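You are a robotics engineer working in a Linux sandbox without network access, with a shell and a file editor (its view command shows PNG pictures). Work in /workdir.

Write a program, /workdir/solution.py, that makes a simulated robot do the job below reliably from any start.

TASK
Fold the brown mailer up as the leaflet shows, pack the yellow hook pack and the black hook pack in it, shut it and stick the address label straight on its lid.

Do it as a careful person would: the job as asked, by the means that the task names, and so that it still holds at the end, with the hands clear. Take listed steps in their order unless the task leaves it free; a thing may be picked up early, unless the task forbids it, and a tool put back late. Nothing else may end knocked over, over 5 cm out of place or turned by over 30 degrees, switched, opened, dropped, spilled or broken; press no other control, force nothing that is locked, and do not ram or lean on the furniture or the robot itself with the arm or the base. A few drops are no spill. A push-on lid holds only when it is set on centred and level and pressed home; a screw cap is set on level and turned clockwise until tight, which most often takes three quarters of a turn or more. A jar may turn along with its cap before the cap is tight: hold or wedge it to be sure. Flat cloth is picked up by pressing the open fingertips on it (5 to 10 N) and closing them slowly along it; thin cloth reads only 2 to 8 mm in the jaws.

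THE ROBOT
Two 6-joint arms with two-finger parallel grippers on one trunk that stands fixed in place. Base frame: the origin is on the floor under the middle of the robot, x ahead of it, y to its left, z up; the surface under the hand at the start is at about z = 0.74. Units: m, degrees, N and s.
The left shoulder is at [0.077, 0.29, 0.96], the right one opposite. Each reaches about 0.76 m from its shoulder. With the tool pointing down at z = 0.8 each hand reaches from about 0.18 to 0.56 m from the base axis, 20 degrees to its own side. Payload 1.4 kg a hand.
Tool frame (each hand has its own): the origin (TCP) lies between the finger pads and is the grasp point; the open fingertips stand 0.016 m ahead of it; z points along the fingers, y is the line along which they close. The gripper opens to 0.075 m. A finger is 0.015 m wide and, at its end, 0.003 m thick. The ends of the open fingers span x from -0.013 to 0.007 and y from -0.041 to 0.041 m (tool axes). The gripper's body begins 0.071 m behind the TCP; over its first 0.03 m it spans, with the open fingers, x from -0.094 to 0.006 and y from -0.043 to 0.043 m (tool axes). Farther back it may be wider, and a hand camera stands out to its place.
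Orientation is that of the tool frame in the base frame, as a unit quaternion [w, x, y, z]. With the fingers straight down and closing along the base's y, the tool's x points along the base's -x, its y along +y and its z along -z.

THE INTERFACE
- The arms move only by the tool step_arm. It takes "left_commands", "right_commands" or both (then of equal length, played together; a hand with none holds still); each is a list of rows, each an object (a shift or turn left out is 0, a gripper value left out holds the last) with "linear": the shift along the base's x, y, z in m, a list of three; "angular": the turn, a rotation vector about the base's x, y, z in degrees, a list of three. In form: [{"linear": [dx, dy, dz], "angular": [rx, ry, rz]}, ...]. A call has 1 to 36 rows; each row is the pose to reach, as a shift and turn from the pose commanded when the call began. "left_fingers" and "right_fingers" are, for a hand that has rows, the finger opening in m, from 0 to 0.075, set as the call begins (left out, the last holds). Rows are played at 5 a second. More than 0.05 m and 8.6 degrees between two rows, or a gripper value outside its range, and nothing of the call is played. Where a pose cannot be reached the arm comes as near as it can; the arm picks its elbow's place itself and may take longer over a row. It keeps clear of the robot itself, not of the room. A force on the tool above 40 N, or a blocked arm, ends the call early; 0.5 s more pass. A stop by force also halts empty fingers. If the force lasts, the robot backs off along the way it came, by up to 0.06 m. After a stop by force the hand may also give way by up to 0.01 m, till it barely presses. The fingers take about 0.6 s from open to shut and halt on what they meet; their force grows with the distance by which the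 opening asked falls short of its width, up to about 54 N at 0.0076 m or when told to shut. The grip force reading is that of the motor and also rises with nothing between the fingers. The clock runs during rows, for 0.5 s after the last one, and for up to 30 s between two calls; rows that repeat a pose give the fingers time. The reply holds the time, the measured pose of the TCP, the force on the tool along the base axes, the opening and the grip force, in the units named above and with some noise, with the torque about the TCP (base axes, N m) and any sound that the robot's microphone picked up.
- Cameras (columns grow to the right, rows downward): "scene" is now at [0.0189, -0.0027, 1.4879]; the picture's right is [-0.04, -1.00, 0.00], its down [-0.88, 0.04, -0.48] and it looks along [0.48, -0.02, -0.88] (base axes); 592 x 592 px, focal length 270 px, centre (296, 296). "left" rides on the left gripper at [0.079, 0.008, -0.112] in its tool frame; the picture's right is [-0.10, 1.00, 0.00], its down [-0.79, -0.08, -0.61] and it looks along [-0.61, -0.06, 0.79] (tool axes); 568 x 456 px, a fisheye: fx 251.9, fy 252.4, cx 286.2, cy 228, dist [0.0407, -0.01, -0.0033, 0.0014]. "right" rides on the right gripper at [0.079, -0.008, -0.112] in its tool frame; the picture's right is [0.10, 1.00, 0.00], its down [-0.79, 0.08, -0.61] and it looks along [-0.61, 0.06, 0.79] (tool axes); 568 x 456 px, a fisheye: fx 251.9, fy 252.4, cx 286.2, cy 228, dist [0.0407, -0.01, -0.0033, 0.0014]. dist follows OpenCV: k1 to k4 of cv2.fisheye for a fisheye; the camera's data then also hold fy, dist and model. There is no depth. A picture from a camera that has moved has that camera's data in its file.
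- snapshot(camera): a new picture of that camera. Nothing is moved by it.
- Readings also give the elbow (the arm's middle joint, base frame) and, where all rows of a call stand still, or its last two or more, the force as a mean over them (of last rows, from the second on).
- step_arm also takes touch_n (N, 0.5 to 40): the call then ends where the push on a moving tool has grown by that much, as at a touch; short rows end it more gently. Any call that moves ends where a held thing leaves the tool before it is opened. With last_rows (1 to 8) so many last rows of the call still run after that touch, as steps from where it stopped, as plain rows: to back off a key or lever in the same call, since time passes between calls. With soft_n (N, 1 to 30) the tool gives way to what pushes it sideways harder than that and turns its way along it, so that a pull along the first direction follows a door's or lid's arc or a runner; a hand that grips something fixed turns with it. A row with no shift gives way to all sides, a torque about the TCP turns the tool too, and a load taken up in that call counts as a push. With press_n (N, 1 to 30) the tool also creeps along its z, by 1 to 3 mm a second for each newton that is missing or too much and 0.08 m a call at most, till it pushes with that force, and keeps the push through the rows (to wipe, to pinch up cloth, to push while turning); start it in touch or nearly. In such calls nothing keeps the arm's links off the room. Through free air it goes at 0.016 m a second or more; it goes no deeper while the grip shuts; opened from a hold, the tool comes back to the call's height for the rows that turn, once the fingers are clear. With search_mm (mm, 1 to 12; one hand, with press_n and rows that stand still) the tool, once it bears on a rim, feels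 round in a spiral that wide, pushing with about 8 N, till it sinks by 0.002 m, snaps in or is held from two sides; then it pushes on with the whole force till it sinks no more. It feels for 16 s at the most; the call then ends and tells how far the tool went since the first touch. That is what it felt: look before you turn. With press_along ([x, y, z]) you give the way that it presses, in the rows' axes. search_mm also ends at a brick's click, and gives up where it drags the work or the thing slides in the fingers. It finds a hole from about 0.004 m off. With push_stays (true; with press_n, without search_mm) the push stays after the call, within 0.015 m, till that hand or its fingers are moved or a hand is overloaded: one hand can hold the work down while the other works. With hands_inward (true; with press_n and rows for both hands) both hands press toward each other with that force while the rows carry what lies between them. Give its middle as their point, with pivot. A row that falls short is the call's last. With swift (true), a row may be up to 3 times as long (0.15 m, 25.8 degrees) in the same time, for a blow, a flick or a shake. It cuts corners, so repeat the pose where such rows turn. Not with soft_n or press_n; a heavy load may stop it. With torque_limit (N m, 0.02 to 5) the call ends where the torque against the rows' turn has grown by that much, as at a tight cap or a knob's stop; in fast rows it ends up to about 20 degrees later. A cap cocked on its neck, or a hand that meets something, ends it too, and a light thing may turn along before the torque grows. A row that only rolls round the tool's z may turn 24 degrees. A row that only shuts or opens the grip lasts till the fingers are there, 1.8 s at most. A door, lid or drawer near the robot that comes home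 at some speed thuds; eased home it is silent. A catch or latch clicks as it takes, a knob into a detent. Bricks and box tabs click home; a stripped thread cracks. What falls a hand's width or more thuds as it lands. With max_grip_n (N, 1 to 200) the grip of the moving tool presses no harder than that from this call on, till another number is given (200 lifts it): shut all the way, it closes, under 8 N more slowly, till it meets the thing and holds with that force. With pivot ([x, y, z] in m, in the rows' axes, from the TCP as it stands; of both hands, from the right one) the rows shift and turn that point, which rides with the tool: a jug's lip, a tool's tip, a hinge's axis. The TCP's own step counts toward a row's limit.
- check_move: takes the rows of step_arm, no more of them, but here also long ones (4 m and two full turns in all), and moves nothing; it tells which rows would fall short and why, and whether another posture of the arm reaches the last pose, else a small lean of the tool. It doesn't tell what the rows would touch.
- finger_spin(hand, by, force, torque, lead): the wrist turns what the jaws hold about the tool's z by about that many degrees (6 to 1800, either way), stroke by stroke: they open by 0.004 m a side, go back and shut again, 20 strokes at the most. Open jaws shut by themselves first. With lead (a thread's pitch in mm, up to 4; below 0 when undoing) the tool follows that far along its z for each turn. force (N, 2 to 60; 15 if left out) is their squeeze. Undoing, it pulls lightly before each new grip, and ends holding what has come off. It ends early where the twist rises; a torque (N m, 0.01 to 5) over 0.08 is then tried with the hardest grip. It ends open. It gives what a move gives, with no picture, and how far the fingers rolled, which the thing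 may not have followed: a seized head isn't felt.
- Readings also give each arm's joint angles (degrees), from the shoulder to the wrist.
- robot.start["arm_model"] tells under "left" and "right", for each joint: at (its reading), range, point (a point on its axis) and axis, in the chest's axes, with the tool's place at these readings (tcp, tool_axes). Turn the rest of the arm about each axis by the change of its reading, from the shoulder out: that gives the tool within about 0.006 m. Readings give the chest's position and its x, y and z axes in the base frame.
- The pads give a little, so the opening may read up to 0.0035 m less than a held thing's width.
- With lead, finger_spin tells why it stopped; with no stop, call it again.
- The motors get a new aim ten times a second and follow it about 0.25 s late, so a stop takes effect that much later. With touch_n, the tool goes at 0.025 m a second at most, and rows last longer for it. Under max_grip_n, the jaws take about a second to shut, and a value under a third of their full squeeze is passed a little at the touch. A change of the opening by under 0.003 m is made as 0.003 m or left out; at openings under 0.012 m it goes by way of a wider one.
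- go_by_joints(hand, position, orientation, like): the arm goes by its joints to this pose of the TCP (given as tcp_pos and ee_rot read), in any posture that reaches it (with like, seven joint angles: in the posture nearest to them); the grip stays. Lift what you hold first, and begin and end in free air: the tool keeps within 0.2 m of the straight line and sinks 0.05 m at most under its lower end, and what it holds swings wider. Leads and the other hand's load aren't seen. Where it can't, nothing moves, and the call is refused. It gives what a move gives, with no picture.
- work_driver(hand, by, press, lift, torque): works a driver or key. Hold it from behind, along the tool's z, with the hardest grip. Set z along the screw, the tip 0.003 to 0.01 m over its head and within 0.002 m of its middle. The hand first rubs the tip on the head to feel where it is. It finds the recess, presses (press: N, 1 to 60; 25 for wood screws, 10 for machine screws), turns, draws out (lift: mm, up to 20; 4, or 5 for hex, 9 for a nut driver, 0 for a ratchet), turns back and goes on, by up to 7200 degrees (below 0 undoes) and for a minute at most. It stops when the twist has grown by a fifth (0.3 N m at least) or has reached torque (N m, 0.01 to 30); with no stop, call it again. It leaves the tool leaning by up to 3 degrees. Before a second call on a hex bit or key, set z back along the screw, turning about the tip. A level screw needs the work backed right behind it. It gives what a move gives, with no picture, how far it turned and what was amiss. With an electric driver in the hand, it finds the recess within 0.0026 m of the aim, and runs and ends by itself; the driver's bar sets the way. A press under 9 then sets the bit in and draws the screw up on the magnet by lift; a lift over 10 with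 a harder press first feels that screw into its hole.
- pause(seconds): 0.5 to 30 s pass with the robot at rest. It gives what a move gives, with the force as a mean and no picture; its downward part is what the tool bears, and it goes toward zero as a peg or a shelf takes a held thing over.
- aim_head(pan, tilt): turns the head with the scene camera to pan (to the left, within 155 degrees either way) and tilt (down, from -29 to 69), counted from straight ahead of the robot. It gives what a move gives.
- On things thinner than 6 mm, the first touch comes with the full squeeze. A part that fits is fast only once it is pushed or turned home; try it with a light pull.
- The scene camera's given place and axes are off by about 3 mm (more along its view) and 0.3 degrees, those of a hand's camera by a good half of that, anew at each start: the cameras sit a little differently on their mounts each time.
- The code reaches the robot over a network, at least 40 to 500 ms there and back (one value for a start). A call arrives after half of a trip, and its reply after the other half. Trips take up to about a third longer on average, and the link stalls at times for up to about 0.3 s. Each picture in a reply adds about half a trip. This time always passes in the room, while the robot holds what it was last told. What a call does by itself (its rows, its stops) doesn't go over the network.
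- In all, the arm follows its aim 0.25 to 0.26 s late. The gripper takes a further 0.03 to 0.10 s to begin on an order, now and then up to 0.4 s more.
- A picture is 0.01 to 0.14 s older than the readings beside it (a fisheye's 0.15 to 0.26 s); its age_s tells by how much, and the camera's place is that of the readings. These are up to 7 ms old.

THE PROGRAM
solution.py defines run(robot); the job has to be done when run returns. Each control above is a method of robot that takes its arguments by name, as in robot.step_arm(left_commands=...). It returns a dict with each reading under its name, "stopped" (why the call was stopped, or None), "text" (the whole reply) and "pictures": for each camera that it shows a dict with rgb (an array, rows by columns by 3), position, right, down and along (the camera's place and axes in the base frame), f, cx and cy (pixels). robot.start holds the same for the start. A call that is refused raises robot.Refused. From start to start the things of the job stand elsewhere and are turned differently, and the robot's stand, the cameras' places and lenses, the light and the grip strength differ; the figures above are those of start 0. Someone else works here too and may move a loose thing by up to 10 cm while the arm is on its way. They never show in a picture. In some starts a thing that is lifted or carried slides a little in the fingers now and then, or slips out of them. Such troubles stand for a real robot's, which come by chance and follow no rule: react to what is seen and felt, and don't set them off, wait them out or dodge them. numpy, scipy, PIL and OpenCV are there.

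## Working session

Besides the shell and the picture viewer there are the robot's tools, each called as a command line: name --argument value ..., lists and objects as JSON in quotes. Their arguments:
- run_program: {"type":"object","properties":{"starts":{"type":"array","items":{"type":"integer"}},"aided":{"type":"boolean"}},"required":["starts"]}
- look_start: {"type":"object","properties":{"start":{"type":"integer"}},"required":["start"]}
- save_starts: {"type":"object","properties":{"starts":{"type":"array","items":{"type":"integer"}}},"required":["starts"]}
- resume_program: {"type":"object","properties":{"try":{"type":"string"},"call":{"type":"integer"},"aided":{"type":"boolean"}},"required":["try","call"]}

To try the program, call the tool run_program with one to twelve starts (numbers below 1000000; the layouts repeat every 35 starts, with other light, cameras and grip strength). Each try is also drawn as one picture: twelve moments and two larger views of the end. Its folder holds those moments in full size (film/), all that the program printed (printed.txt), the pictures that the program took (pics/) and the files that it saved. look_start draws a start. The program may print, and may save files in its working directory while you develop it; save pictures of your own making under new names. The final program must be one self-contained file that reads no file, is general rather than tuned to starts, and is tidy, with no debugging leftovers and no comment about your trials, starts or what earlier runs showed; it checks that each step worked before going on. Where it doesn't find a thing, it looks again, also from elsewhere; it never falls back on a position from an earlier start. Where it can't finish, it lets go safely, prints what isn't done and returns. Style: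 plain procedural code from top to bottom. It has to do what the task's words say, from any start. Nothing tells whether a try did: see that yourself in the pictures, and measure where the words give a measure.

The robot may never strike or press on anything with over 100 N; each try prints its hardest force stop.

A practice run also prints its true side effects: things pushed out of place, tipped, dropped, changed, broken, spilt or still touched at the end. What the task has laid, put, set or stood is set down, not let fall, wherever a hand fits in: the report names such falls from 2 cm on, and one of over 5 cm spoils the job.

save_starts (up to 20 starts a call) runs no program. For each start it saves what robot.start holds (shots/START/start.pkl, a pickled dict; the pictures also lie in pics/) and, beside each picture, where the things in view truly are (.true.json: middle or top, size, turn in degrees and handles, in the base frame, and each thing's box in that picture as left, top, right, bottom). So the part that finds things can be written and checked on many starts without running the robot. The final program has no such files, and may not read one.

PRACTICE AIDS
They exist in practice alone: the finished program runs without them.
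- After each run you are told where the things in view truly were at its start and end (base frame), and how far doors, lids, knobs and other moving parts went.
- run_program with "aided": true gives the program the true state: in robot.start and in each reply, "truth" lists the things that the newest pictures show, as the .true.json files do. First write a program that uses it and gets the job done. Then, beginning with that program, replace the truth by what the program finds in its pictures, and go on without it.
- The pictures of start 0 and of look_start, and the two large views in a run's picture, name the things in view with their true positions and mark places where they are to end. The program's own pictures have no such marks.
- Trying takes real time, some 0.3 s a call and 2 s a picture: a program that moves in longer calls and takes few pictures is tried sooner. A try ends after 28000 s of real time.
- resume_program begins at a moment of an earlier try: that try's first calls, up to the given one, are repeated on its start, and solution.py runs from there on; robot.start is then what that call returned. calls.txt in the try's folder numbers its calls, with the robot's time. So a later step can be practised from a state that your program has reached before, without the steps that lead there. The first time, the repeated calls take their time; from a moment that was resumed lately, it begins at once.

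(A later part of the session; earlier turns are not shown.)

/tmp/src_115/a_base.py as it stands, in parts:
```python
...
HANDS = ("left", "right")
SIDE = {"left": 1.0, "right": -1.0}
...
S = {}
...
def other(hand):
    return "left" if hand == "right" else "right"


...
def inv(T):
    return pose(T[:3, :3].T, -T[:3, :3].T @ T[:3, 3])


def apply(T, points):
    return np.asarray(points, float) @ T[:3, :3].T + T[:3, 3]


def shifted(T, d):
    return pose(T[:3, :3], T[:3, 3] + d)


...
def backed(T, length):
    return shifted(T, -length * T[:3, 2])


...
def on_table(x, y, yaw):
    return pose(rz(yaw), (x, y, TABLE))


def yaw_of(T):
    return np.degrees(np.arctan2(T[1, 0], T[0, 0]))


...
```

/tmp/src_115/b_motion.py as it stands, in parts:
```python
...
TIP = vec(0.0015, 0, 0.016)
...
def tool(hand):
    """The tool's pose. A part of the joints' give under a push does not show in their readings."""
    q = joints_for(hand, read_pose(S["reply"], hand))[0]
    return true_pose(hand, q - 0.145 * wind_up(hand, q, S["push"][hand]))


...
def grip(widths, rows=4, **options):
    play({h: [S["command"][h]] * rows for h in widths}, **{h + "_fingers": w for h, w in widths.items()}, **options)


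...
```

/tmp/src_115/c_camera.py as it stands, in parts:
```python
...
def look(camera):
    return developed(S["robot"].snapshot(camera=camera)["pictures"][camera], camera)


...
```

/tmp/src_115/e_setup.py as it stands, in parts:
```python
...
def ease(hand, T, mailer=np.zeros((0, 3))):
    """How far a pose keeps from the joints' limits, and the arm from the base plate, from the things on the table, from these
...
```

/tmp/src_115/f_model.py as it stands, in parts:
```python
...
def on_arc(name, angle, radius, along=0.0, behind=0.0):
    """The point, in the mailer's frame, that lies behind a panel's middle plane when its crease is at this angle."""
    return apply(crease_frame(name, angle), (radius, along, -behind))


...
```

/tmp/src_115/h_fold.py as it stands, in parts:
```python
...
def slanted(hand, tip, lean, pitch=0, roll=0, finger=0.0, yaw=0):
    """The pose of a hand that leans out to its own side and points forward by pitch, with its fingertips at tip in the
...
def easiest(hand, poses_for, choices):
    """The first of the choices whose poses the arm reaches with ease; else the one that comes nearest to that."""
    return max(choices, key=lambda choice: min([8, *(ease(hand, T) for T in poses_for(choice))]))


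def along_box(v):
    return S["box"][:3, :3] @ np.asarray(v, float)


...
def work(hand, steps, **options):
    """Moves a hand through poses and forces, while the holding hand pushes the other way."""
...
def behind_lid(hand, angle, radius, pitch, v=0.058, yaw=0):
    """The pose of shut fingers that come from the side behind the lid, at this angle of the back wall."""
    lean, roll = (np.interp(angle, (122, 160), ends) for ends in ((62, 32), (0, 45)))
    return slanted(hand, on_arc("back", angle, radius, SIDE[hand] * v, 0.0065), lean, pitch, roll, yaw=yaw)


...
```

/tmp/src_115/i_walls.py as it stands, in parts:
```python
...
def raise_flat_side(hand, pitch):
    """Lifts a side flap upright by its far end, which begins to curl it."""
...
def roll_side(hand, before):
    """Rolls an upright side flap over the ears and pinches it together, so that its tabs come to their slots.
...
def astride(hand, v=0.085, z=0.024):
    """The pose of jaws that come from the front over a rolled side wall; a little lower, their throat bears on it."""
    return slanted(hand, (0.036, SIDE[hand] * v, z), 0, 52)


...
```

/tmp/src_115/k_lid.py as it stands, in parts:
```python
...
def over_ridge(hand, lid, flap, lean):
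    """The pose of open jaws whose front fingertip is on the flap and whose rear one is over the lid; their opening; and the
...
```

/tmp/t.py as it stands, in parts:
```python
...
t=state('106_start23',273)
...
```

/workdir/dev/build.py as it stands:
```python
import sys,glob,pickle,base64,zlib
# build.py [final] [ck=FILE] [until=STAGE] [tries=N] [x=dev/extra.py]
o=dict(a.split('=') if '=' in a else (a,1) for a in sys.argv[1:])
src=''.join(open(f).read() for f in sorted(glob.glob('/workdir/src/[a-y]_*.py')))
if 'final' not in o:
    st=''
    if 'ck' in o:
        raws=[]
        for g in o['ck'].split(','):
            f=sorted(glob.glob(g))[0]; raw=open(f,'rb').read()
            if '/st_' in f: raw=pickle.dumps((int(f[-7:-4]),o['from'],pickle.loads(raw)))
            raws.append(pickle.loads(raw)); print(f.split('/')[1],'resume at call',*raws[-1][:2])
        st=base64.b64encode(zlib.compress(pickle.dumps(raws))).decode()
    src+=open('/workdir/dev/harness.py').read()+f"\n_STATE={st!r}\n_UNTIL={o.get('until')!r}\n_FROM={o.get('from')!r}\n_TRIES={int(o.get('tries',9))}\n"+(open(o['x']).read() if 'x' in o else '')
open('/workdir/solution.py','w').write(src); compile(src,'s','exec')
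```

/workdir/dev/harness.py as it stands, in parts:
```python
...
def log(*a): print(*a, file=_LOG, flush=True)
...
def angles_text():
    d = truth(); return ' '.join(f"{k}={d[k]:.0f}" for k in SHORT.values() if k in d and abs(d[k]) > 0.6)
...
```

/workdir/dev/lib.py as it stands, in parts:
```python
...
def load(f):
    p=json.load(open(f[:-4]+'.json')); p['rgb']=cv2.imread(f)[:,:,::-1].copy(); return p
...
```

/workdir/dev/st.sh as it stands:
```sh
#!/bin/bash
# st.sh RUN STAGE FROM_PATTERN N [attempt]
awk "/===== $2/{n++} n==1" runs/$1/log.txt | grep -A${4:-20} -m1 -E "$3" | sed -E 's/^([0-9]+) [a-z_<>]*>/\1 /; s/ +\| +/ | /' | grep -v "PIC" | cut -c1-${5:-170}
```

```bash
cd /workdir; cat > /tmp/x2.py <<'E'
def fold_side(hand):
    pitch = easiest(hand, lambda pitch: [slanted(hand, (-0.03, SIDE[hand] * 0.235, 0.007), 35, pitch)], (30, 35, 25, 20, 15))
    S['angles']['left back ear']=88
    before = tool(other(hand))
    raise_flat_side(hand, pitch); roll_side(hand, before)
    log(angles_text())
    for f in (7, 11, 15, 19):
        work(hand, [(astride(hand, z=0.017), (0, 0, -f))], rest=3); log(f, angles_text(), S['reply']['left_grasp_force'], S['reply']['left_torque'])
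        if S['clicks']: break
    look('left'); look('right')
    for w in (0.011, 0.014):
      if not S['clicks']:
        grip({hand: w}); log(angles_text())
    look('scene')
    raise _Stop
E
python3 dev/build.py ck=runs/115_start21/st_134.pkl,runs/115_start16/st_145.pkl,runs/115_start34/st_136.pkl from=fold_side_left x=/tmp/x2.py tries=1
```

```text
115_start21 resume at call 134 fold_side_left
115_start16 resume at call 145 fold_side_left
115_start34 resume at call 136 fold_side_left
```

resume_program --try "115_start21" --call 134 --aided true

```text
start 21: the program ran to its end; ended at 325 s after 16 calls; force stops 0; side effects: sample box front is still touched; sample box left side is still touched; sample box left roll is still touched; picture: runs/116_start21/film.png
truly, at the start (base frame, m): brown mailer middle [0.356, -0.037, 0.741], turned -67.0 degrees; hook pack middle [0.572, 0.334, 0.749], turned -75.0 degrees; brown mailer inside top [0.36, -0.035, 0.743], turned -67.0 degrees; hook pack middle [0.373, 0.225, 0.749], turned 40.0 degrees; address label middle [0.483, -0.331, 0.815], turned -60.0 degrees; brown mailer left wall top middle [0.296, 0.104, 0.741], turned to 0.0 degrees (shut 90.0, open 0.0); brown mailer left inner wall middle [0.283, 0.134, 0.741], turned to 0.0 degrees (shut 90.0, open 0.0); brown mailer left outer wall middle [0.309, 0.073, 0.741], turned to -0.0 degrees (shut 90.0, open 0.0); brown mailer left back ear middle [0.392, 0.098, 0.741], turned to 0.0 degrees (shut 90.0, open 0.0); brown mailer front wall middle [0.276, -0.071, 0.741], turned to 0.0 degrees (shut 90.0, open 0.0); brown mailer left front ear middle [0.234, 0.031, 0.741], turned to -0.0 degrees (shut 90.0, open 0.0); brown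 mailer right front ear middle [0.32, -0.172, 0.741], turned to -0.0 degrees (shut 90.0, open 0.0); brown mailer left lid wing middle [0.476, 0.123, 0.741], turned to 0.0 degrees (shut 90.0, open 0.0); brown mailer back wall middle [0.436, -0.003, 0.741], turned to -0.0 degrees (shut 90.0, open 0.0); brown mailer right outer wall middle [0.403, -0.146, 0.741], turned to -0.0 degrees (shut 90.0, open 0.0); brown mailer right wall top middle [0.416, -0.177, 0.741], turned to 0.0 degrees (shut 90.0, open 0.0)
truly, at the end (base frame, m): brown mailer middle [0.347, -0.124, 0.741], turned -110.0 degrees; hook pack middle [0.572, 0.334, 0.749], turned -75.0 degrees; brown mailer inside top [0.351, -0.125, 0.743], turned -110.0 degrees; hook pack middle [0.373, 0.225, 0.749], turned 40.0 degrees; address label middle [0.483, -0.331, 0.815], turned -60.0 degrees; brown mailer left inner wall middle [0.375, -0.048, 0.773], turned to 93.4 degrees (shut 90.0, open 0.0); brown mailer left outer wall middle [0.377, -0.041, 0.772], turned to 89.5 degrees (shut 90.0, open 0.0); brown mailer left back ear middle [0.409, -0.056, 0.773], turned to 89.4 degrees (shut 90.0, open 0.0); brown mailer left wall top middle [0.376, -0.044, 0.803], turned to 86.0 degrees (shut 90.0, open 0.0); brown mailer left front ear middle [0.347, -0.033, 0.771], turned to 89.5 degrees (shut 90.0, open 0.0); brown mailer front wall middle [0.294, -0.105, 0.772], turned to 90.2 degrees (shut 90.0, open 0.0); brown mailer right front ear middle [0.256, -0.208, 0.771], turned to 0.2 degrees (shut 90.0, open 0.0); brown mailer back wall middle [0.403, -0.145, 0.772], turned to 83.6 degrees (shut 90.0, open 0.0); brown mailer right outer wall middle [0.306, -0.236, 0.742], turned to 0.7 degrees (shut 90.0,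 open 0.0); brown mailer left lid wing middle [0.441, -0.053, 0.858], turned to 12.3 degrees (shut 90.0, open 0.0); brown mailer right wall top middle [0.294, -0.268, 0.742], turned to 1.1 degrees (shut 90.0, open 0.0)
truly, parts that move: brown mailer left wall top turns from 90 (shut) to 0 (open) degrees: 0 at the start, 0 to 86 on the way, 86 at the end; brown mailer left inner wall turns from 90 (shut) to 0 (open) degrees: 0 at the start, 0 to 110.5 on the way, 93.4 at the end; brown mailer left outer wall turns from 90 (shut) to 0 (open) degrees: -0 at the start, -0 to 90.5 on the way, 89.5 at the end; brown mailer left back ear turns from 90 (shut) to 0 (open) degrees: 0 at the start, -22.2 to 157.6 on the way, 89.4 at the end; brown mailer front wall turns from 90 (shut) to 0 (open) degrees: 0 at the start, 0 to 93.6 on the way, 90.2 at the end; brown mailer left front ear turns from 90 (shut) to 0 (open) degrees: -0 at the start, -0 to 172 on the way, 89.5 at the end; brown mailer right front ear turns from 90 (shut) to 0 (open) degrees: -0 at the start, -0 to 0.2 on the way, 0.2 at the end; brown mailer left lid wing turns from 90 (shut) to 0 (open) degrees: 0 at the start, 0 to 27.2 on the way, 12.3 at the end
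calls 150 t=325 F=90 B=84 lfe=90 lbe=89 lo=90 lt=86 li=94 ro=1 rt=1 lw=12
```

```bash
cd /workdir; awk '/roll_side/{f=1} f' runs/116_start21/log.txt | cut -c1-200 | tail -22
```

```text
137 fold_side>roll_side L(-8,70,56)d(-2,0,4)F(-1,2,0)w60.5 R(-60,-40,34)d(4,-1,2)F(-1,-4,17)w2.3 | lt=60 li=20 box+3,-7,-3
138 fold_side>roll_side L(5,74,44)d(1,-2,5)F(-2,1,2)w46.5 R(-60,-40,34)d(4,-1,2)F(0,-3,17)w2.3 | lt=65 li=52 box+3,-7,-3
139 fold_side>roll_side L(16,74,31)d(-1,-0,3)F(-1,1,2)w26.5 R(-60,-40,34)d(4,-1,2)F(1,-3,16)w2.3 | lt=79 li=76 box+3,-7,-3
140 fold_side>roll_side L(36,78,24)d(-4,-3,-1)F(-2,0,3)w26.5 R(-60,-40,34)d(4,-1,2)F(-2,-4,18)w2.3 | li=83 box+3,-7,-3
141 fold_side>roll_side L(36,85,24)d(-3,-2,-0)F(2,-3,-2)w10.8 R(-60,-40,34)d(4,-1,2)F(-3,-5,16)w2.3 | lfe=90 lt=69 li=109 box+4,-7,-3
142 roll_side>grip L(36,85,24)d(-3,-2,-0)F(1,-1,0)w9.0 |  box+4,-7,-3
F=90 B=82 lfe=90 lbe=90 lo=90 lt=70 li=110 ro=1 rt=1 lw=12
143 fold_side L(36,85,17)d(1,-6,11)F(-3,0,13)w9.0 R(-60,-40,34)d(4,-0,2)F(-2,-4,16)w2.3 |  box+4,-7,-3
7 F=90 B=82 lfe=90 lbe=90 lo=90 lt=70 li=110 ro=1 rt=1 lw=12 17.2 [0.07, 0.06, -0.12]
144 fold_side L(36,85,17)d(2,-7,13)F(-6,3,20)w9.0 R(-60,-40,34)d(4,-1,2)F(-2,-4,15)w2.3 |  box+4,-7,-3
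11 F=90 B=83 lfe=90 lbe=90 lo=90 lt=70 li=110 ro=1 rt=1 lw=12 17.1 [-0.04, 0.01, -0.16]
145 fold_side L(36,85,17)d(4,-8,15)F(-4,2,24)w9.0 R(-60,-40,34)d(4,-1,2)F(-3,-3,16)w2.3 | lt=72 box+4,-7,-3
15 F=90 B=83 lfe=90 lbe=90 lo=90 lt=72 li=108 ro=1 rt=1 lw=12 16.7 [0.06, 0.18, -0.06]
146 fold_side L(36,85,17)d(3,-8,11)F(-3,1,26)w9.0 R(-60,-40,34)d(4,-0,2)F(-3,-4,16)w2.3 | li=106 box+4,-7,-3
19 F=90 B=83 lfe=90 lbe=90 lo=90 lt=74 li=106 ro=1 rt=1 lw=12 17.4 [0.04, -0.02, 0.0]
147 fold_side PIC left
148 fold_side PIC right
149 fold_side>grip L(36,85,17)d(2,-8,9)F(2,-2,25)w10.8 | lt=85 li=94 box+4,-7,-3 !! heard: click, click
F=90 B=84 lfe=90 lbe=89 lo=90 lt=85 li=94 ro=1 rt=1 lw=12
150 fold_side PIC scene
===== end t=325 cpu=1 F=90 B=84 lfe=90 lbe=89 lo=90 lt=86 li=94 ro=1 rt=1 lw=12
```

```bash
cd /workdir; for r in 24 27 29 30 32 33 39 61 10; do echo "== $r"; grep -E "===== (fold_side_right|press_sides|put_in_pack_yellow|shut_lid)" runs/115_start$r/log.txt | sed -E 's/ (lfe|rfe|lbe|rbe|lo|ro|li|ri)=[0-9-]+//g' | cut -c7-100; done; dev/st.sh 115_start27 fold_side_left "click" 9 170; tail -3 runs/115_start27/printed.txt
```

```text
== 24
fold_side_right t=524 lt=87 rt=1 lw=13 rw=5
press_sides t=610 lt=86 rt=82 lw=12 rw=-1
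put_in_pack_yellow t=632 lt=94 rt=93 lw=12 rw=-1
shut_lid t=910 lt=93 rt=93 lw=97 rw=97
== 27
fold_side_right t=408 lt=80 rt=1 lw=13 rw=1
press_sides t=489 lt=80 rt=81 lw=13 rw=-1
put_in_pack_yellow t=510 lt=92 rt=87 lw=13 rw=-1
shut_lid t=782 Lid=-1 T=48 lt=92 rt=87 lw=96 rw=96
== 29
fold_side_right t=410 lt=82 rt=1 lw=13 rw=1
press_sides t=487 lt=82 rt=80 lw=13 rw=-1
put_in_pack_yellow t=506 lt=91 rt=94 lw=13 rw=-1
shut_lid t=792 lt=91 rt=94 lw=97 rw=96
== 30
fold_side_right t=373 lt=83 rt=1 lw=13 rw=1
press_sides t=444 lt=83 rt=81 lw=13 rw=-1
put_in_pack_yellow t=462 lt=85 rt=90 lw=13 rw=-1
shut_lid t=659 lt=85 rt=90 lw=96 rw=96
== 32
fold_side_right t=392 lt=89 rt=1 lw=12 rw=2
press_sides t=482 lt=89 rt=84 lw=12 rw=-1
put_in_pack_yellow t=501 lt=92 rt=89 lw=12 rw=-1
shut_lid t=703 lt=92 rt=88 lw=96 rw=96
== 33
fold_side_right t=370 lt=84 lw=12 rw=1
press_sides t=440 lt=84 rt=81 lw=12 rw=-1
put_in_pack_yellow t=458 lt=94 rt=94 lw=12 rw=-1
== 39
fold_side_right t=414 lt=79 rt=1 lw=12 rw=1
press_sides t=494 lt=79 rt=89 lw=12 rw=-1
put_in_pack_yellow t=512 lt=86 rt=93 lw=12 rw=-1
shut_lid t=712 T=49 lt=86 rt=93 lw=96 rw=95
== 61
fold_side_right t=394 lt=79 rt=1 lw=12 rw=1
press_sides t=483 lt=79 rt=88 lw=12 rw=-1
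put_in_pack_yellow t=503 lt=86 rt=89 lw=12 rw=-1
shut_lid t=784 lt=86 rt=89 lw=95 rw=96
== 10
fold_side_right t=382 lt=81 rt=1 lw=13 rw=1
press_sides t=471 lt=80 rt=87 lw=13 rw=-1
put_in_pack_yellow t=490 lt=92 rt=92 lw=13 rw=-1
shut_lid t=693 lt=91 rt=92 lw=96 rw=96
161 bear_down L(36,85,17)d(-1,0,6)F(-8,1,20)w9.2 R(-64,-38,34)d(9,-0,10)F(-2,-2,9)w2.6 | B=84 lt=80 li=100 box+4,-5,-1 !! heard: click, click
162 lock_side L(36,85,24)d(-5,3,-5)F(-0,-1,-0)w9.3 R(-64,-38,34)d(9,-0,10)F(-2,-2,11)w2.6 | B=88 box+4,-5,-1
163 lock_side L(36,85,90)d(0,-0,0)F(-0,1,-2)w35.3 R(-64,-38,34)d(9,-0,10)F(-1,-2,11)w2.6 | box+4,-5,-1
164 release R(-64,-38,34)d(5,-2,5)F(-4,-3,2)w2.6 | box+1,-2,+0
165 grip R(-64,-38,34)d(5,-2,5)F(-0,-1,1)w29.6 | box+1,-2,+0
166 release R(-62,-73,83)d(1,2,1)F(4,3,-1)w29.6 | box+1,-2,+0
167 travel L(0,210,130)d(-2,0,-1)F(-4,-0,-1)w35.3 R(0,-210,130)d(-0,-1,-3)F(-7,-3,-0)w29.6 | box+1,-2,+0
   track 0.90 box-1,-3,+0 lid -1/-999 at [427.4 182.2] 7
===== fold_side_right t=408 lfe=90 lbe=90 rbe=-9 lo=90 lt=80 li=100 rt=1 lw=13 rw=1
[385] shut_lid F=89 Lid=-1 T=44 lo=90 lt=92 li=87 ro=90 rt=87 ri=92 lw=88 rw=96
Setback: the lid did not stay shut.
calls 483 t=1014 
```

```bash
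cd /workdir; echo 27; dev/st.sh 115_start27 shut_lid "." 45 150 | awk '/FAILED/{print; exit} {print}'; echo 32; dev/st.sh 115_start32 shut_lid "." 75 150 | awk '/FAILED/{n++; print; if(n==2) exit; next} {print}' | grep -v "clear_hands\|travel\|park"
```

```text
27
===== shut_lid t=782 Lid=-1 T=48 rfe=90 rbe=90 lt=92 li=87 ro=90 rt=87 ri=92 lw=96 rw=96
345 travel R(83,-119,115)d(-2,-1,-2)F(-3,0,1)w0.0 | box+0,-4,-1
346 shut_lid R(59,-4,54)d(-0,-1,-5)F(6,1,-2)w0.0 | box-5,-4,-1
   track 0.94 box-0,-3,+2 lid -0/-1 at [441.2 108.8] 0
348 travel L(58,106,232)d(6,-1,-2)F(-10,-1,-4)w54.1 | box-0,-3,+2
349 travel L(58,-4,232)d(-1,-1,-4)F(5,-0,2)w54.1 | box-0,-3,+2
350 tuck_flap L(57,-4,197)d(1,-1,3)F(4,1,2)w54.1 | T=54 box-0,-3,+2
351 tuck_flap L(25,-3,187)d(5,-1,6)F(5,-1,2)w54.0 | Lid=11 T=58 box-3,-3,+3
352 tuck_flap L(22,-3,185)d(6,-2,7)F(4,0,2)w54.0 | T=60 box-3,-3,+2
353 tuck_flap L(20,-3,183)d(6,-1,7)F(4,0,2)w54.0 | T=63 box-3,-3,+2
354 tuck_flap L(-5,-3,170)d(3,-3,7)F(3,-1,2)w54.2 | Lid=0 T=69 box-3,-3,+2
355 tuck_flap L(-16,-2,159)d(7,-3,10)F(4,-2,1)w54.2 | Lid=5 T=65 box-3,-3,+2
356 tuck_flap L(-18,-1,157)d(9,-4,12)F(3,-0,2)w54.2 | box-3,-3,+2
357 tuck_flap L(-20,-1,155)d(9,-4,13)F(3,-1,1)w54.2 | box-3,-3,+3
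358 tuck_flap L(-22,-0,143)d(13,-5,17)F(1,1,4)w54.3 | T=80 box-3,-3,+3
359 tuck_flap L(-25,0,140)d(16,-5,20)F(0,-0,4)w54.3 | box-3,-3,+3
360 tuck_flap L(-28,1,137)d(17,-6,21)F(-1,-0,4)w54.3 | T=82 box-3,-3,+3
361 tuck_flap L(-30,1,135)d(18,-6,22)F(1,0,5)w54.3 | box-3,-3,+3
362 tuck_flap L(-34,2,124)d(20,-7,26)F(-0,1,5)w50.6 | Lid=8 T=96 box-3,-3,+3
363 tuck_flap L(-35,2,124)d(19,-7,27)F(2,-2,2)w50.5 | T=93 box-3,-3,+3
364 tuck_flap L(-36,3,124)d(20,-7,27)F(2,-1,1)w50.5 | box-3,-3,+3
365 tuck_flap L(-36,3,124)d(19,-8,27)F(2,-0,2)w50.5 | box-3,-3,+3
366 tuck_flap L(-39,3,113)d(6,0,2)F(-1,1,2)w41.5 | Lid=1 T=56 box-3,-3,+2
367 tuck_flap L(-31,-1,124)d(2,5,-1)F(0,1,-2)w41.5 | box-3,-3,+2
368 tuck_flap L(-25,-6,130)d(2,6,-0)F(-2,3,-1)w41.5 | box-3,-3,+2
369 tuck_flap L(-23,-8,132)d(2,7,-4)F(-4,2,-0)w41.5 | box-3,-3,+2
370 tuck_flap L(-25,-10,125)d(4,6,-2)F(-0,0,2)w41.5 | box-3,-3,+2
371 tuck_flap L(-29,-10,117)d(5,5,-2)F(0,1,2)w41.5 | box-3,-3,+2
372 tuck_flap L(-33,-9,108)d(6,4,1)F(0,1,2)w41.5 | box-3,-3,+2
373 tuck_flap L(-35,-9,106)d(6,5,1)F(-1,0,3)w41.5 | box-3,-3,+2
374 tuck_flap L(-37,-9,98)d(6,4,2)F(1,1,2)w41.5 | box-3,-3,+2
375 tuck_flap L(-39,-8,90)d(8,5,3)F(2,-1,2)w41.5 | box-3,-3,+2
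376 tuck_flap L(-41,-9,82)d(9,5,4)F(1,0,4)w41.5 | box-3,-3,+2
377 shut_lid L(-40,-4,71)d(-3,4,-5)F(-0,-1,0)w41.5 | box-3,-3,+2
378 shut_lid L(-40,-4,68)d(-10,12,-20)F(-1,-1,3)w41.5 R(88,0,54)d(1,0,1)F(-7,-3,1)w0.0 | box-3,-3,+2
379 shut_lid L(-40,-4,76)d(0,1,1)F(4,-0,-1)w41.5 | box-3,-3,+3
380 grip L(-40,-4,76)d(0,1,1)F(1,-0,-2)w74.5 | box-2,-3,+3
381 shut_lid L(-40,-4,158)d(-2,2,-1)F(-0,0,-2)w74.5 R(91,-70,91)d(-1,-0,-5)F(3,1,-2)w0.0 | Lid=-2 T=44 box+8,-5,+4
382 travel L(-0,210,130)d(-0,0,-1)F(-0,-0,-1)w74.5 R(-0,-210,130)d(-1,0,-1)F(-1,-1,-2)w0.0 | lw=88 box+10,-2,+2
   track 0.87 box-2,-5,+0 lid -0/-1 flap 63/44 at [452.8 111.7] 2
FAILED Failed('the lid did not stay shut') F=89 Lid=-1 T=44 lo=90 lt=92 li=87 ro=90 rt=87 ri=92 lw=88 rw=96
32
===== shut_lid t=703 lfe=90 rfe=90 lo=90 lt=92 li=87 ro=90 rt=88 ri=91 lw=96 rw=96
347 shut_lid L(59,4,54)d(-1,1,-1)F(4,-0,-1)w0.0 | box-15,-3,+3
   track 0.95 box-10,-4,+0 lid -1/-4 at [411.5  36.7] 7
351 tuck_flap R(57,4,197)d(1,3,3)F(9,2,2)w54.0 | T=53 box-10,-4,+0
352 tuck_flap R(56,2,195)d(4,1,3)F(9,3,2)w54.0 | box-10,-4,+0
353 tuck_flap R(23,3,186)d(5,1,6)F(5,2,2)w54.0 | Lid=9 T=58 box-12,-4,+0
354 tuck_flap R(21,3,184)d(6,1,8)F(5,1,2)w54.0 | box-12,-4,+0
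355 tuck_flap R(-5,3,170)d(7,4,12)F(4,2,2)w54.0 | Lid=13 T=80 box-12,-4,+0
356 tuck_flap R(-6,1,167)d(7,3,12)F(2,2,2)w54.0 | T=86 box-12,-4,+0
357 tuck_flap R(-19,1,155)d(7,2,11)F(4,2,2)w54.4 | Lid=3 T=71 box-12,-4,+0
358 tuck_flap R(-21,2,144)d(12,3,18)F(-0,-1,5)w54.4 | T=75 box-12,-4,+0 t1
359 tuck_flap R(-24,1,140)d(14,4,18)F(-1,-1,5)w54.4 | T=82 box-12,-4,+0
360 tuck_flap R(-26,0,138)d(15,5,20)F(2,1,4)w54.4 | box-12,-4,+0
361 tuck_flap R(-28,-1,136)d(16,5,21)F(1,0,4)w54.4 | box-12,-4,+0
362 tuck_flap R(-32,-1,124)d(19,7,27)F(-1,-2,6)w50.4 | T=95 box-12,-4,+0
363 tuck_flap R(-34,-2,124)d(17,7,26)F(2,2,2)w50.4 | Lid=6 box-12,-4,+0
364 tuck_flap R(-34,-3,124)d(18,6,26)F(1,2,2)w50.4 | box-12,-4,+0
365 tuck_flap R(-34,-2,124)d(18,7,26)F(2,1,2)w50.4 | box-12,-4,+0
366 tuck_flap R(-37,-3,113)d(13,2,12)F(1,0,3)w42.5 | Lid=1 T=84 box-12,-4,+0
367 tuck_flap R(-34,-0,118)d(3,-10,-7)F(-1,-1,-1)w42.5 | T=57 box-12,-4,+0
368 tuck_flap R(-27,8,131)d(3,-10,-6)F(-0,-1,-4)w42.5 | box-12,-4,+0
369 tuck_flap R(-24,12,136)d(4,-9,-6)F(0,-0,-2)w42.5 | box-12,-4,+0
370 tuck_flap R(-27,12,128)d(7,-9,-4)F(-2,-1,2)w42.5 | box-12,-4,+0
371 tuck_flap R(-32,13,119)d(6,-9,-5)F(0,-1,2)w42.5 | box-12,-4,+0
372 tuck_flap R(-35,13,111)d(8,-8,-3)F(1,-1,4)w42.5 | box-12,-4,+0
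373 tuck_flap R(-38,12,102)d(8,-7,-1)F(0,-1,3)w42.5 | box-12,-4,+0
374 tuck_flap R(-40,12,93)d(10,-7,-1)F(2,-1,4)w42.5 | box-12,-4,+0
375 tuck_flap R(-43,11,85)d(10,-6,1)F(0,-0,1)w42.5 | box-12,-4,+0
376 shut_lid R(-40,4,71)d(-3,-6,-7)F(-3,-1,1)w42.5 | box-12,-4,+0
377 shut_lid L(88,-1,54)d(-2,1,-2)F(-4,-0,1)w0.0 R(-40,4,68)d(-13,-18,-24)F(-0,1,1)w42.5 | box-12,-4,+0
378 shut_lid R(-40,4,76)d(-0,-2,-1)F(-1,0,-2)w42.5 | rw=90 box-11,-4,+0
379 grip R(-40,4,76)d(-0,-2,-1)F(-1,1,-1)w74.9 | box-5,-2,-2
380 shut_lid L(91,70,91)d(-2,1,-4)F(2,-1,-2)w0.0 R(-40,4,158)d(1,-2,-2)F(-0,-0,-2)w74.9 | Lid=-2 T=43 box+8,+1,-3
   track 0.80 box-7,-1,-0 lid 0/-1 flap 107/43 at [426.9  39. ] 6
FAILED Failed('the lid did not stay shut') Lid=-1 T=43 lo=90 lt=92 li=87 ro=90 rt=88 ri=91 lw=96 rw=85
386 grip L(-18,210,130)d(-1,1,-1)F(2,-1,-0)w20.2 | box-7,-1,-0
391 grip R(-15,-213,129)d(-3,-1,-2)F(-1,0,0)w74.9 | box-7,-1,-0
   track 0.94 box-9,-2,+0 lid 1/-999 at [429.1  40.4] 6
398 shut_lid L(59,4,54)d(-0,2,-3)F(4,0,-1)w0.0 | box-15,-2,+1
   track 0.90 box-10,-3,+1 lid 2/-1 at [424.1  40.9] 6
402 tuck_flap R(35,4,177)d(0,0,-1)F(2,0,3)w42.1 | box-10,-3,+1
403 tuck_flap R(15,4,169)d(2,0,1)F(4,2,1)w42.1 | Lid=2 T=45 box-11,-3,+1
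404 tuck_flap R(-2,4,155)d(7,1,10)F(2,1,1)w42.1 | Lid=7 T=54 box-11,-3,+1
405 tuck_flap R(-6,3,149)d(10,2,15)F(2,0,4)w42.1 | T=58 box-11,-3,+1
406 tuck_flap R(-9,2,144)d(13,3,19)F(3,2,2)w42.1 | T=64 box-11,-3,+1
407 tuck_flap R(-12,1,139)d(14,4,22)F(3,1,3)w42.1 | box-11,-3,+1
408 tuck_flap R(-22,0,128)d(21,6,29)F(3,2,5)w42.5 | T=77 box-11,-3,+1
409 tuck_flap R(-27,-1,127)d(19,7,28)F(2,0,4)w42.5 | Lid=12 box-11,-3,+1
410 tuck_flap R(-27,-2,127)d(19,8,28)F(2,2,4)w42.5 | box-11,-3,+1
411 tuck_flap R(-28,-3,127)d(18,9,28)F(4,2,4)w42.1 | box-11,-3,+1
412 tuck_flap R(-31,-4,123)d(20,10,31)F(2,2,3)w42.5 | box-11,-3,+1
413 tuck_flap R(-32,-5,123)d(19,11,30)F(3,2,4)w42.5 | box-11,-3,+1
414 tuck_flap R(-32,-6,123)d(20,10,30)F(-1,-0,3)w42.5 | Lid=14 box-11,-3,+1
415 tuck_flap R(-32,-6,123)d(19,12,31)F(2,2,3)w42.5 | box-11,-3,+1
```

```bash
cd /workdir; for r in 24 10 29 30 39 61; do echo == $r; dev/st.sh 115_start$r shut_lid "shut_lid [LR]" 12 150 | grep -v travel; done; echo 27b; awk '/FAILED/{n++} n==1' runs/115_start27/log.txt | grep -E "tuck_flap|shut_lid " | head -10 | sed -E 's/^([0-9]+) [a-z_<>]*>/\1 /' | cut -c1-130;  echo 32c; awk '/FAILED/{n++} n==2' runs/115_start32/log.txt | grep -E "tuck_flap|shut_lid " | head -10| sed -E 's/^([0-9]+) [a-z_<>]*>/\1 /' | cut -c1-130
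```

```text
== 24
377 shut_lid R(59,-4,54)d(-1,-2,-5)F(5,2,-2)w0.0 | box-12,+3,-1
   track 0.94 box-9,+3,+0 lid 1/-1 at [391.9 109.6] -1
381 tuck_flap L(55,-4,196)d(2,-0,-2)F(4,-1,3)w54.2 | T=52 box-9,+3,+0
382 tuck_flap L(24,-4,190)d(5,-0,4)F(3,-0,2)w53.9 | Lid=9 T=60 box-10,+3,+1
383 tuck_flap L(22,-4,187)d(4,-0,4)F(4,-1,1)w53.9 | T=63 box-10,+3,+1
384 tuck_flap L(-4,-4,173)d(10,0,11)F(4,-1,2)w53.9 | Lid=18 T=73 box-10,+3,+1
385 tuck_flap L(-7,-4,169)d(10,1,11)F(2,2,4)w53.9 | box-10,+3,+1
386 tuck_flap L(-9,-4,167)d(9,1,10)F(3,0,4)w53.9 | Lid=21 T=75 box-10,+3,+1
387 tuck_flap L(-21,-5,156)d(8,1,11)F(4,-1,2)w53.9 | Lid=28 T=85 box-10,+3,+1
388 tuck_flap L(-22,-5,144)d(7,1,5)F(-0,0,4)w53.9 | Lid=34 T=97 box-9,+3,+1
== 10
341 shut_lid R(59,-4,54)d(-1,-3,-5)F(3,0,-2)w0.0 | box-8,-2,-0
   track 0.93 box-6,-0,+0 lid 0/-2 at [402.5   9.9] -1
345 tuck_flap L(56,-4,197)d(1,-2,2)F(7,-2,3)w54.2 | T=52 box-6,-0,+0
346 tuck_flap L(24,-3,188)d(6,-3,6)F(7,-1,2)w54.2 | Lid=10 T=57 box-6,+1,+0
347 tuck_flap L(22,-2,185)d(6,-3,6)F(6,-3,2)w54.2 | T=62 box-6,+1,+0
348 tuck_flap L(-5,-1,171)d(9,-3,10)F(3,-1,2)w54.2 | Lid=19 T=71 box-6,+1,+0
349 tuck_flap L(-8,-1,168)d(9,-3,10)F(4,-1,3)w54.2 | Lid=21 box-6,+1,+0
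350 tuck_flap L(-20,-1,157)d(7,-3,11)F(2,-1,3)w54.2 | Lid=28 T=80 box-6,+1,+0
351 tuck_flap L(-22,-1,144)d(7,-3,7)F(-1,1,5)w54.2 | Lid=34 T=94 box-5,-0,+0
352 tuck_flap L(-21,-1,146)d(6,-2,5)F(-1,-0,0)w54.2 | box-5,-0,+0
== 29
372 shut_lid R(59,-4,54)d(-1,-1,-3)F(4,1,-1)w0.0 | box-7,-1,-1
   track 0.93 box-2,+0,+1 lid -2/-5 at [399.5  43.7] -0
376 tuck_flap L(57,-4,197)d(1,-0,3)F(6,-1,2)w54.1 | Lid=-2 T=56 box-2,+0,+0
377 tuck_flap L(25,-4,187)d(4,-1,4)F(6,-2,2)w54.1 | Lid=11 T=60 box-2,+0,+0
378 tuck_flap L(23,-3,186)d(4,-2,5)F(5,-1,2)w54.1 | box-3,+0,+0
379 tuck_flap L(-3,-3,172)d(8,-2,10)F(1,1,2)w54.0 | Lid=20 T=70 box-3,+0,+0
380 tuck_flap L(-6,-2,169)d(7,-2,10)F(4,-2,4)w54.0 | box-3,+0,+0
381 tuck_flap L(-19,-2,157)d(6,-2,10)F(4,-1,3)w54.0 | Lid=29 T=82 box-3,+0,+0
382 tuck_flap L(-21,-2,145)d(7,-2,9)F(-1,0,5)w54.0 | Lid=34 T=93 box+0,+0,+0
383 tuck_flap L(-23,-2,135)d(4,-2,6)F(-2,1,5)w50.0 | Lid=40 T=97 box+1,+0,+1
== 30
337 shut_lid R(59,-4,54)d(0,-0,-2)F(6,-1,-1)w0.0 | box-3,+2,-0
   track 0.93 box+0,+2,+1 lid -1/-2 at [418.9 -36.1] 4
341 tuck_flap L(57,-4,197)d(-1,-0,-0)F(6,-3,2)w54.2 | Lid=1 T=53 box+0,+2,+1
342 tuck_flap L(26,-4,189)d(3,1,4)F(5,-4,2)w53.9 | Lid=10 T=56 box-2,+2,+1 t1
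343 tuck_flap L(24,-4,187)d(3,1,3)F(7,-3,3)w53.9 | T=59 box-2,+2,+1
344 tuck_flap L(-2,-5,174)d(5,1,8)F(5,-4,4)w53.9 | Lid=21 T=69 box-4,+1,+1
345 tuck_flap L(-4,-5,170)d(5,1,8)F(3,-1,2)w53.9 | T=73 box-4,+1,+1
346 tuck_flap L(-17,-5,158)d(3,1,8)F(3,-3,2)w53.9 | Lid=30 T=84 box-4,+1,+1
347 tuck_flap L(-18,-5,147)d(3,-0,9)F(-2,-0,4)w53.9 | Lid=36 T=89 box+1,-1,+1
348 tuck_flap L(-20,-4,136)d(-0,-1,4)F(-2,1,7)w49.9 | Lid=43 T=95 box+4,-1,+1
== 39
350 shut_lid R(59,-4,54)d(-2,-2,-6)F(5,0,-3)w0.0 | box-6,+4,-1
   track 0.93 box-0,+5,+0 lid -1/-2 at [399.2  74.8] -0
354 tuck_flap L(57,-4,197)d(1,-2,3)F(4,0,3)w54.2 | T=51 box-1,+5,+0
355 tuck_flap L(56,-3,195)d(2,-0,3)F(4,-1,2)w54.2 | Lid=1 box-1,+5,+0
356 tuck_flap L(24,-3,187)d(7,-2,6)F(6,-1,3)w54.2 | Lid=9 T=54 box-13,+4,+1
357 tuck_flap L(21,-3,184)d(7,-3,8)F(4,-0,2)w54.2 | box-13,+4,+1
358 tuck_flap L(19,-2,182)d(9,-4,8)F(6,-2,4)w53.9 | T=58 box-13,+4,+1
359 tuck_flap L(-7,-1,169)d(12,-4,15)F(5,-1,4)w53.9 | Lid=20 T=68 box-13,+4,+1
360 tuck_flap L(-10,-0,164)d(12,-5,16)F(2,-0,4)w53.9 | T=75 box-13,+4,+1
361 tuck_flap L(-11,0,162)d(11,-6,16)F(2,-1,5)w53.9 | box-13,+4,+1
== 61
377 shut_lid R(59,-4,54)d(-3,-1,-5)F(4,1,-3)w0.0 | box-10,-8,-1
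   track 0.93 box-6,-6,+0 lid 2/-1 at [417.8  81.1] -2
381 tuck_flap L(53,-4,196)d(-1,-2,3)F(6,-1,3)w54.4 | T=55 box-6,-6,+0
382 tuck_flap L(53,-3,194)d(-0,-2,3)F(5,-2,2)w54.4 | box-6,-6,+0
383 tuck_flap L(26,-2,187)d(5,-3,6)F(5,-2,3)w54.0 | Lid=10 T=60 box-6,-6,+0
384 tuck_flap L(23,-1,185)d(5,-4,6)F(4,-1,3)w54.0 | T=63 box-7,-6,+0
385 tuck_flap L(21,-0,184)d(6,-4,6)F(4,-2,2)w54.0 | box-7,-6,+0
386 tuck_flap L(-5,0,171)d(9,-4,12)F(3,-2,3)w54.0 | Lid=19 T=70 box-7,-5,+0
387 tuck_flap L(-7,0,167)d(9,-4,12)F(2,-2,3)w54.0 | T=72 box-7,-5,+0
388 tuck_flap L(-20,0,155)d(8,-4,11)F(3,-2,3)w54.0 | Lid=28 T=84 box-7,-5,+0
27b
399 shut_lid R(59,-4,54)d(-1,-1,-5)F(7,3,-2)w0.0 |  box-6,-4,-1
403 tuck_flap L(53,-4,194)d(2,-3,2)F(8,-2,2)w53.5 | Lid=4 T=54 box-0,-2,+0
404 tuck_flap L(52,-2,193)d(4,-2,2)F(6,-2,3)w53.5 |  box-0,-2,+0
405 tuck_flap L(21,-2,187)d(6,-2,6)F(4,-1,2)w53.5 | Lid=10 T=65 box-0,-2,+0 t2
406 tuck_flap L(19,-2,184)d(6,-2,7)F(5,-1,3)w53.4 |  box-0,-2,+0 t2
407 tuck_flap L(-6,-2,171)d(9,-2,13)F(4,-1,3)w53.4 | Lid=19 T=75 box-0,-2,+0 t2
408 tuck_flap L(-8,-2,167)d(9,-3,12)F(4,0,2)w53.4 | Lid=22 box-0,-2,+0 t1
409 tuck_flap L(-21,-1,155)d(8,-3,11)F(5,-2,1)w53.4 | Lid=31 T=82 box-0,-2,+0
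410 tuck_flap L(-22,-1,144)d(7,-2,9)F(-1,-1,5)w53.4 | Lid=35 T=93 box-0,-2,+0
411 tuck_flap L(-24,-2,134)d(4,-1,4)F(-1,1,5)w50.4 | Lid=42 T=99 box+1,-2,+0
32c
433 shut_lid L(59,4,54)d(-0,1,-2)F(3,0,-2)w0.0 |  box-14,-2,+1
437 tuck_flap R(21,4,171)d(7,4,14)F(-0,0,5)w42.1 | T=80 box-10,+23,-0
438 tuck_flap R(17,1,163)d(10,7,19)F(1,2,4)w41.8 | T=91 box-10,+23,-0
439 tuck_flap R(13,-1,156)d(13,10,26)F(2,1,4)w41.8 | Lid=9 box-10,+23,-0
440 tuck_flap R(10,-4,151)d(14,12,29)F(2,3,4)w41.8 |  box-10,+23,-0
441 tuck_flap R(3,-6,148)d(14,14,30)F(2,2,4)w41.8 | Lid=14 box-10,+23,-0
442 tuck_flap R(2,-8,148)d(15,15,29)F(1,3,3)w41.8 |  box-10,+23,-0
443 tuck_flap R(1,-10,148)d(15,16,29)F(3,5,3)w41.8 |  box-10,+23,-0
444 tuck_flap R(1,-11,148)d(14,17,28)F(5,5,2)w41.8 |  box-10,+23,-0
445 tuck_flap R(-15,-12,135)d(14,18,30)F(2,2,5)w41.8 | Lid=25 T=94 box-10,+23,-0
```

```bash
cd /workdir; cat > /tmp/hold.py <<'E'
exec(open('/workdir/dev/lib.py').read())
import re
for r in ['115_start%d'%k for k in (27,32,24,10,29,30,39,61)]+['110_start%d'%k for k in (24,13,14,17,22,25,10)]:
    L=open(f'runs/{r}/log.txt').read().split('===== shut_lid')[1].split('\n')
    for i,l in enumerate(L):
        if 'PIC scene' in l and 'shut_lid' in L[i-1] and 'travel' not in L[i-1]:
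            n=int(l.split()[0]); d=pickle.load(open(f'runs/{r}/st_{n:03d}.pkl','rb')); S.update(d)
            b=[t for t in d['_truth'] if t['name']=='brown mailer']
            b=b[0] if b else [t for t in d['_truth'] if 'inside' in t['name']][0]
            B=on_table(b['centre'][0],b['centre'][1],b['yaw']+90)
            h='left' if ' L(' in L[i-1] else 'right'
            T=inv(B)@tool(h)
            mx=[x for x in L[i:i+12] if 'tuck_flap' in x]
            print(r,n,h,b['name'][-6:],'tip',(apply(T,TIP)*1000).round(),'cam',(apply(T,(0.079,0.008*SIDE[h],-0.112))*1000).round(),'yaw %.0f'%yaw_of(B),[m for x in mx for m in re.findall(r'Lid=(-?\d+)',x)])
E
python3 /tmp/hold.py
```

```text
115_start27 347 right mailer tip [64. -1. 48.] cam [ -13. -118.  102.] yaw 2 ['11', '0', '5']
115_start27 400 right mailer tip [64.  1. 49.] cam [ -11. -117.  103.] yaw 1 ['4', '10', '19', '22', '31', '35']
115_start32 348 left mailer tip [73.  5. 52.] cam [  2. 125. 106.] yaw 7 ['9', '13', '3']
115_start32 399 left mailer tip [74.  6. 51.] cam [ -0. 125. 103.] yaw 7 ['2', '7', '12']
115_start32 434 left mailer tip [73.  5. 51.] cam [ -1. 124. 105.] yaw 8 ['9', '14']
115_start24 378 right mailer tip [70. -8. 48.] cam [  -6. -125.  102.] yaw -1 ['9', '18', '21', '28', '34']
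115_start10 342 right mailer tip [66. -5. 49.] cam [ -10. -123.  102.] yaw -1 ['10', '19', '21', '28', '34']
115_start29 373 right mailer tip [65. -3. 50.] cam [ -10. -121.  104.] yaw 1 ['-2', '11', '20', '29', '34', '40']
115_start30 338 right mailer tip [62. -6. 52.] cam [ -15. -122.  107.] yaw 5 ['1', '10', '21', '30', '36', '43']
115_start39 351 right mailer tip [62. -9. 48.] cam [ -12. -127.  102.] yaw 0 ['1', '9', '20']
115_start61 378 right mailer tip [66.  4. 49.] cam [  -9. -115.  101.] yaw -2 ['10', '19', '28']
110_start24 333 left mailer tip [ 71. -15.  52.] cam [ -5. 103. 104.] yaw 1 ['9', '11', '2']
110_start24 384 left mailer tip [ 68. -16.  51.] cam [ -7. 102. 105.] yaw 12 ['3']
110_start24 436 left mailer tip [ 66. -17.  49.] cam [ -9. 100. 103.] yaw 27 []
110_start13 336 right mailer tip [69. 15. 50.] cam [  -5. -104.  104.] yaw 2 ['9', '19', '21', '29', '36']
110_start14 353 right mailer tip [59.  4. 48.] cam [ -18. -113.  102.] yaw 2 ['10', '21', '30']
110_start17 368 right mailer tip [71. 13. 50.] cam [  -2. -106.  104.] yaw 8 ['-1', '10', '18', '29', '33', '38']
110_start22 352 right mailer tip [69.  7. 46.] cam [  -7. -110.  100.] yaw 0 ['9', '19', '29', '34']
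110_start25 359 right mailer tip [70. 14. 49.] cam [  -4. -105.  103.] yaw 4 ['-0', '8', '15']
110_start10 346 right mailer tip [66. 11. 51.] cam [ -10. -106.  105.] yaw -2 ['0', '10', '20', '29', '34']
```

```bash
cd /workdir; for f in runs/09*/log.txt runs/10*/log.txt runs/110*/log.txt; do if grep -q tuck_flap $f; then echo -n "$(echo $f | cut -d/ -f2) "; grep tuck_flap $f | head -1 | grep -oE " [LR]\(" | tr -d '\n('; echo -n " "; grep tuck_flap $f | head -12 | grep -oE "Lid=-?[0-9]+" | cut -c5- | tr '\n' ' '; echo; fi; done
cat > /tmp/hold.py <<'E'
exec(open('/workdir/dev/lib.py').read())
for r,n in (('115_start32',348),('115_start27',347),('115_start27',400),('110_start24',333),('115_start24',378),('115_start30',338),('115_start61',378),('115_start39',351)):
    d=pickle.load(open(f'runs/{r}/st_{n:03d}.pkl','rb')); S.update(d)
    on_lid = lambda hand, lid, pitch, lean: slanted(hand, on_arc("lid", lid, 0.076, -0.004 * SIDE[hand], 0.0025), lean, pitch, 90, 0.021)
    above = lambda hand, lean, out=0: shifted(over_ridge(hand, S["angles"]["lid"], S["angles"]["flap"], lean)[0], along_box((0, SIDE[hand] * out, 0.035)))
    behind = lambda hand, u=0.02: shifted(behind_lid(hand, 90, 0.052, 0, 0.004), along_box((u, 0, 0)))
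    print(r,[(h[0],lean,round(min(ease(h,T) for T in (above(h,lean),above(h,lean,.11),over_ridge(h,30,79,lean)[0],on_lid(h,90,-8,lean)))),round(min(ease(other(h),backed(behind(other(h)),b)) for b in (0,.13)))) for lean in (25,35,45) for h in HANDS], 'doubt', d['doubt'], 'sights',[len(d['sights'][h]) for h in HANDS])
E
python3 /tmp/hold.py
```

```text
092_start0  L 11 21 31 37 42 
097_start2  L 10 22 28 32 34 
100_start1  R 11 23 29 33 38 40 
100_start9  L -0 8 
101_start1  R 2 11 23 30 33 40 
102_start31  L 6 8 18 26 33 38 43 
102_start7  L 1 12 25 33 37 39 
102_start9  L 9 20 27 29 36 38 44 50 56 61 
103_start19  L 3 11 27 36 41 43 
103_start3  L 11 24 32 36 40 
106_start11  L 1 10 21 29 33 31 37 42 46 
106_start12  L 3 19 32 41 43 45 
106_start15  L 3 11 24 33 37 42 
106_start20  L 2 12 14 27 34 41 
106_start23  R 0 10 14 17 24 32 35 
106_start26  L 11 24 32 36 40 43 
106_start4  L 6 19 34 41 46 51 
106_start5  L -1 12 23 31 35 38 46 
106_start6  L -1 10 22 30 32 37 
106_start8  L 3 12 25 33 39 43 47 
107_start12  L -0 10 22 30 37 45 
108_start4  L 2 11 22 31 37 
109_start6  L 0 8 18 20 28 35 43 
110_start10  L 0 10 20 29 34 40 
110_start13  L 9 19 21 29 36 42 
110_start14  L 10 21 30 35 39 
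110_start17  L -1 10 18 29 33 38 41 38 
110_start18  L 7 16 24 28 33 36 40 43 
110_start22  L 9 19 29 34 
110_start24  R 9 11 2 4 
110_start25  L -0 8 15 26 35 
110_start28  L 10 22 30 37 44 
115_start32 [('l', 25, -4, 7), ('r', 25, -29, 24), ('l', 35, 13, 7), ('r', 35, 1, 24), ('l', 45, 19, 7), ('r', 45, 21, 24)] doubt {'left': 0, 'right': 0} sights [8, 8]
115_start27 [('l', 25, -7, 7), ('r', 25, -86, -6), ('l', 35, 2, 7), ('r', 35, -60, -6), ('l', 45, 3, 7), ('r', 45, -35, -6)] doubt {'left': 0, 'right': 0} sights [8, 8]
115_start27 [('l', 25, 2, 2), ('r', 25, -79, -20), ('l', 35, 6, 2), ('r', 35, -53, -20), ('l', 45, 6, 2), ('r', 45, -28, -20)] doubt {'left': 0, 'right': 0} sights [8, 8]
110_start24 [('l', 25, 7, 7), ('r', 25, -46, 9), ('l', 35, 8, 7), ('r', 35, -20, 9), ('l', 45, 7, 7), ('r', 45, 22, 9)] doubt {'left': 0, 'right': 0} sights [8, 8]
115_start24 [('l', 25, 7, 10), ('r', 25, -46, 7), ('l', 35, 8, 10), ('r', 35, -19, 7), ('l', 45, 7, 10), ('r', 45, 23, 7)] doubt {'left': 0, 'right': 0} sights [8, 8]
115_start30 [('l', 25, -25, 16), ('r', 25, 3, 28), ('l', 35, 14, 16), ('r', 35, 11, 28), ('l', 45, 35, 16), ('r', 45, 13, 28)] doubt {'left': 0, 'right': 0} sights [8, 8]
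115_start61 [('l', 25, 14, 11), ('r', 25, -35, 18), ('l', 35, 16, 11), ('r', 35, -4, 18), ('l', 45, 17, 11), ('r', 45, 29, 18)] doubt {'left': 0, 'right': 0} sights [8, 8]
115_start39 [('l', 25, 7, 26), ('r', 25, -41, 16), ('l', 35, 10, 26), ('r', 35, -17, 16), ('l', 45, 11, 26), ('r', 45, 22, 16)] doubt {'left': 0, 'right': 0} sights [8, 8]
```

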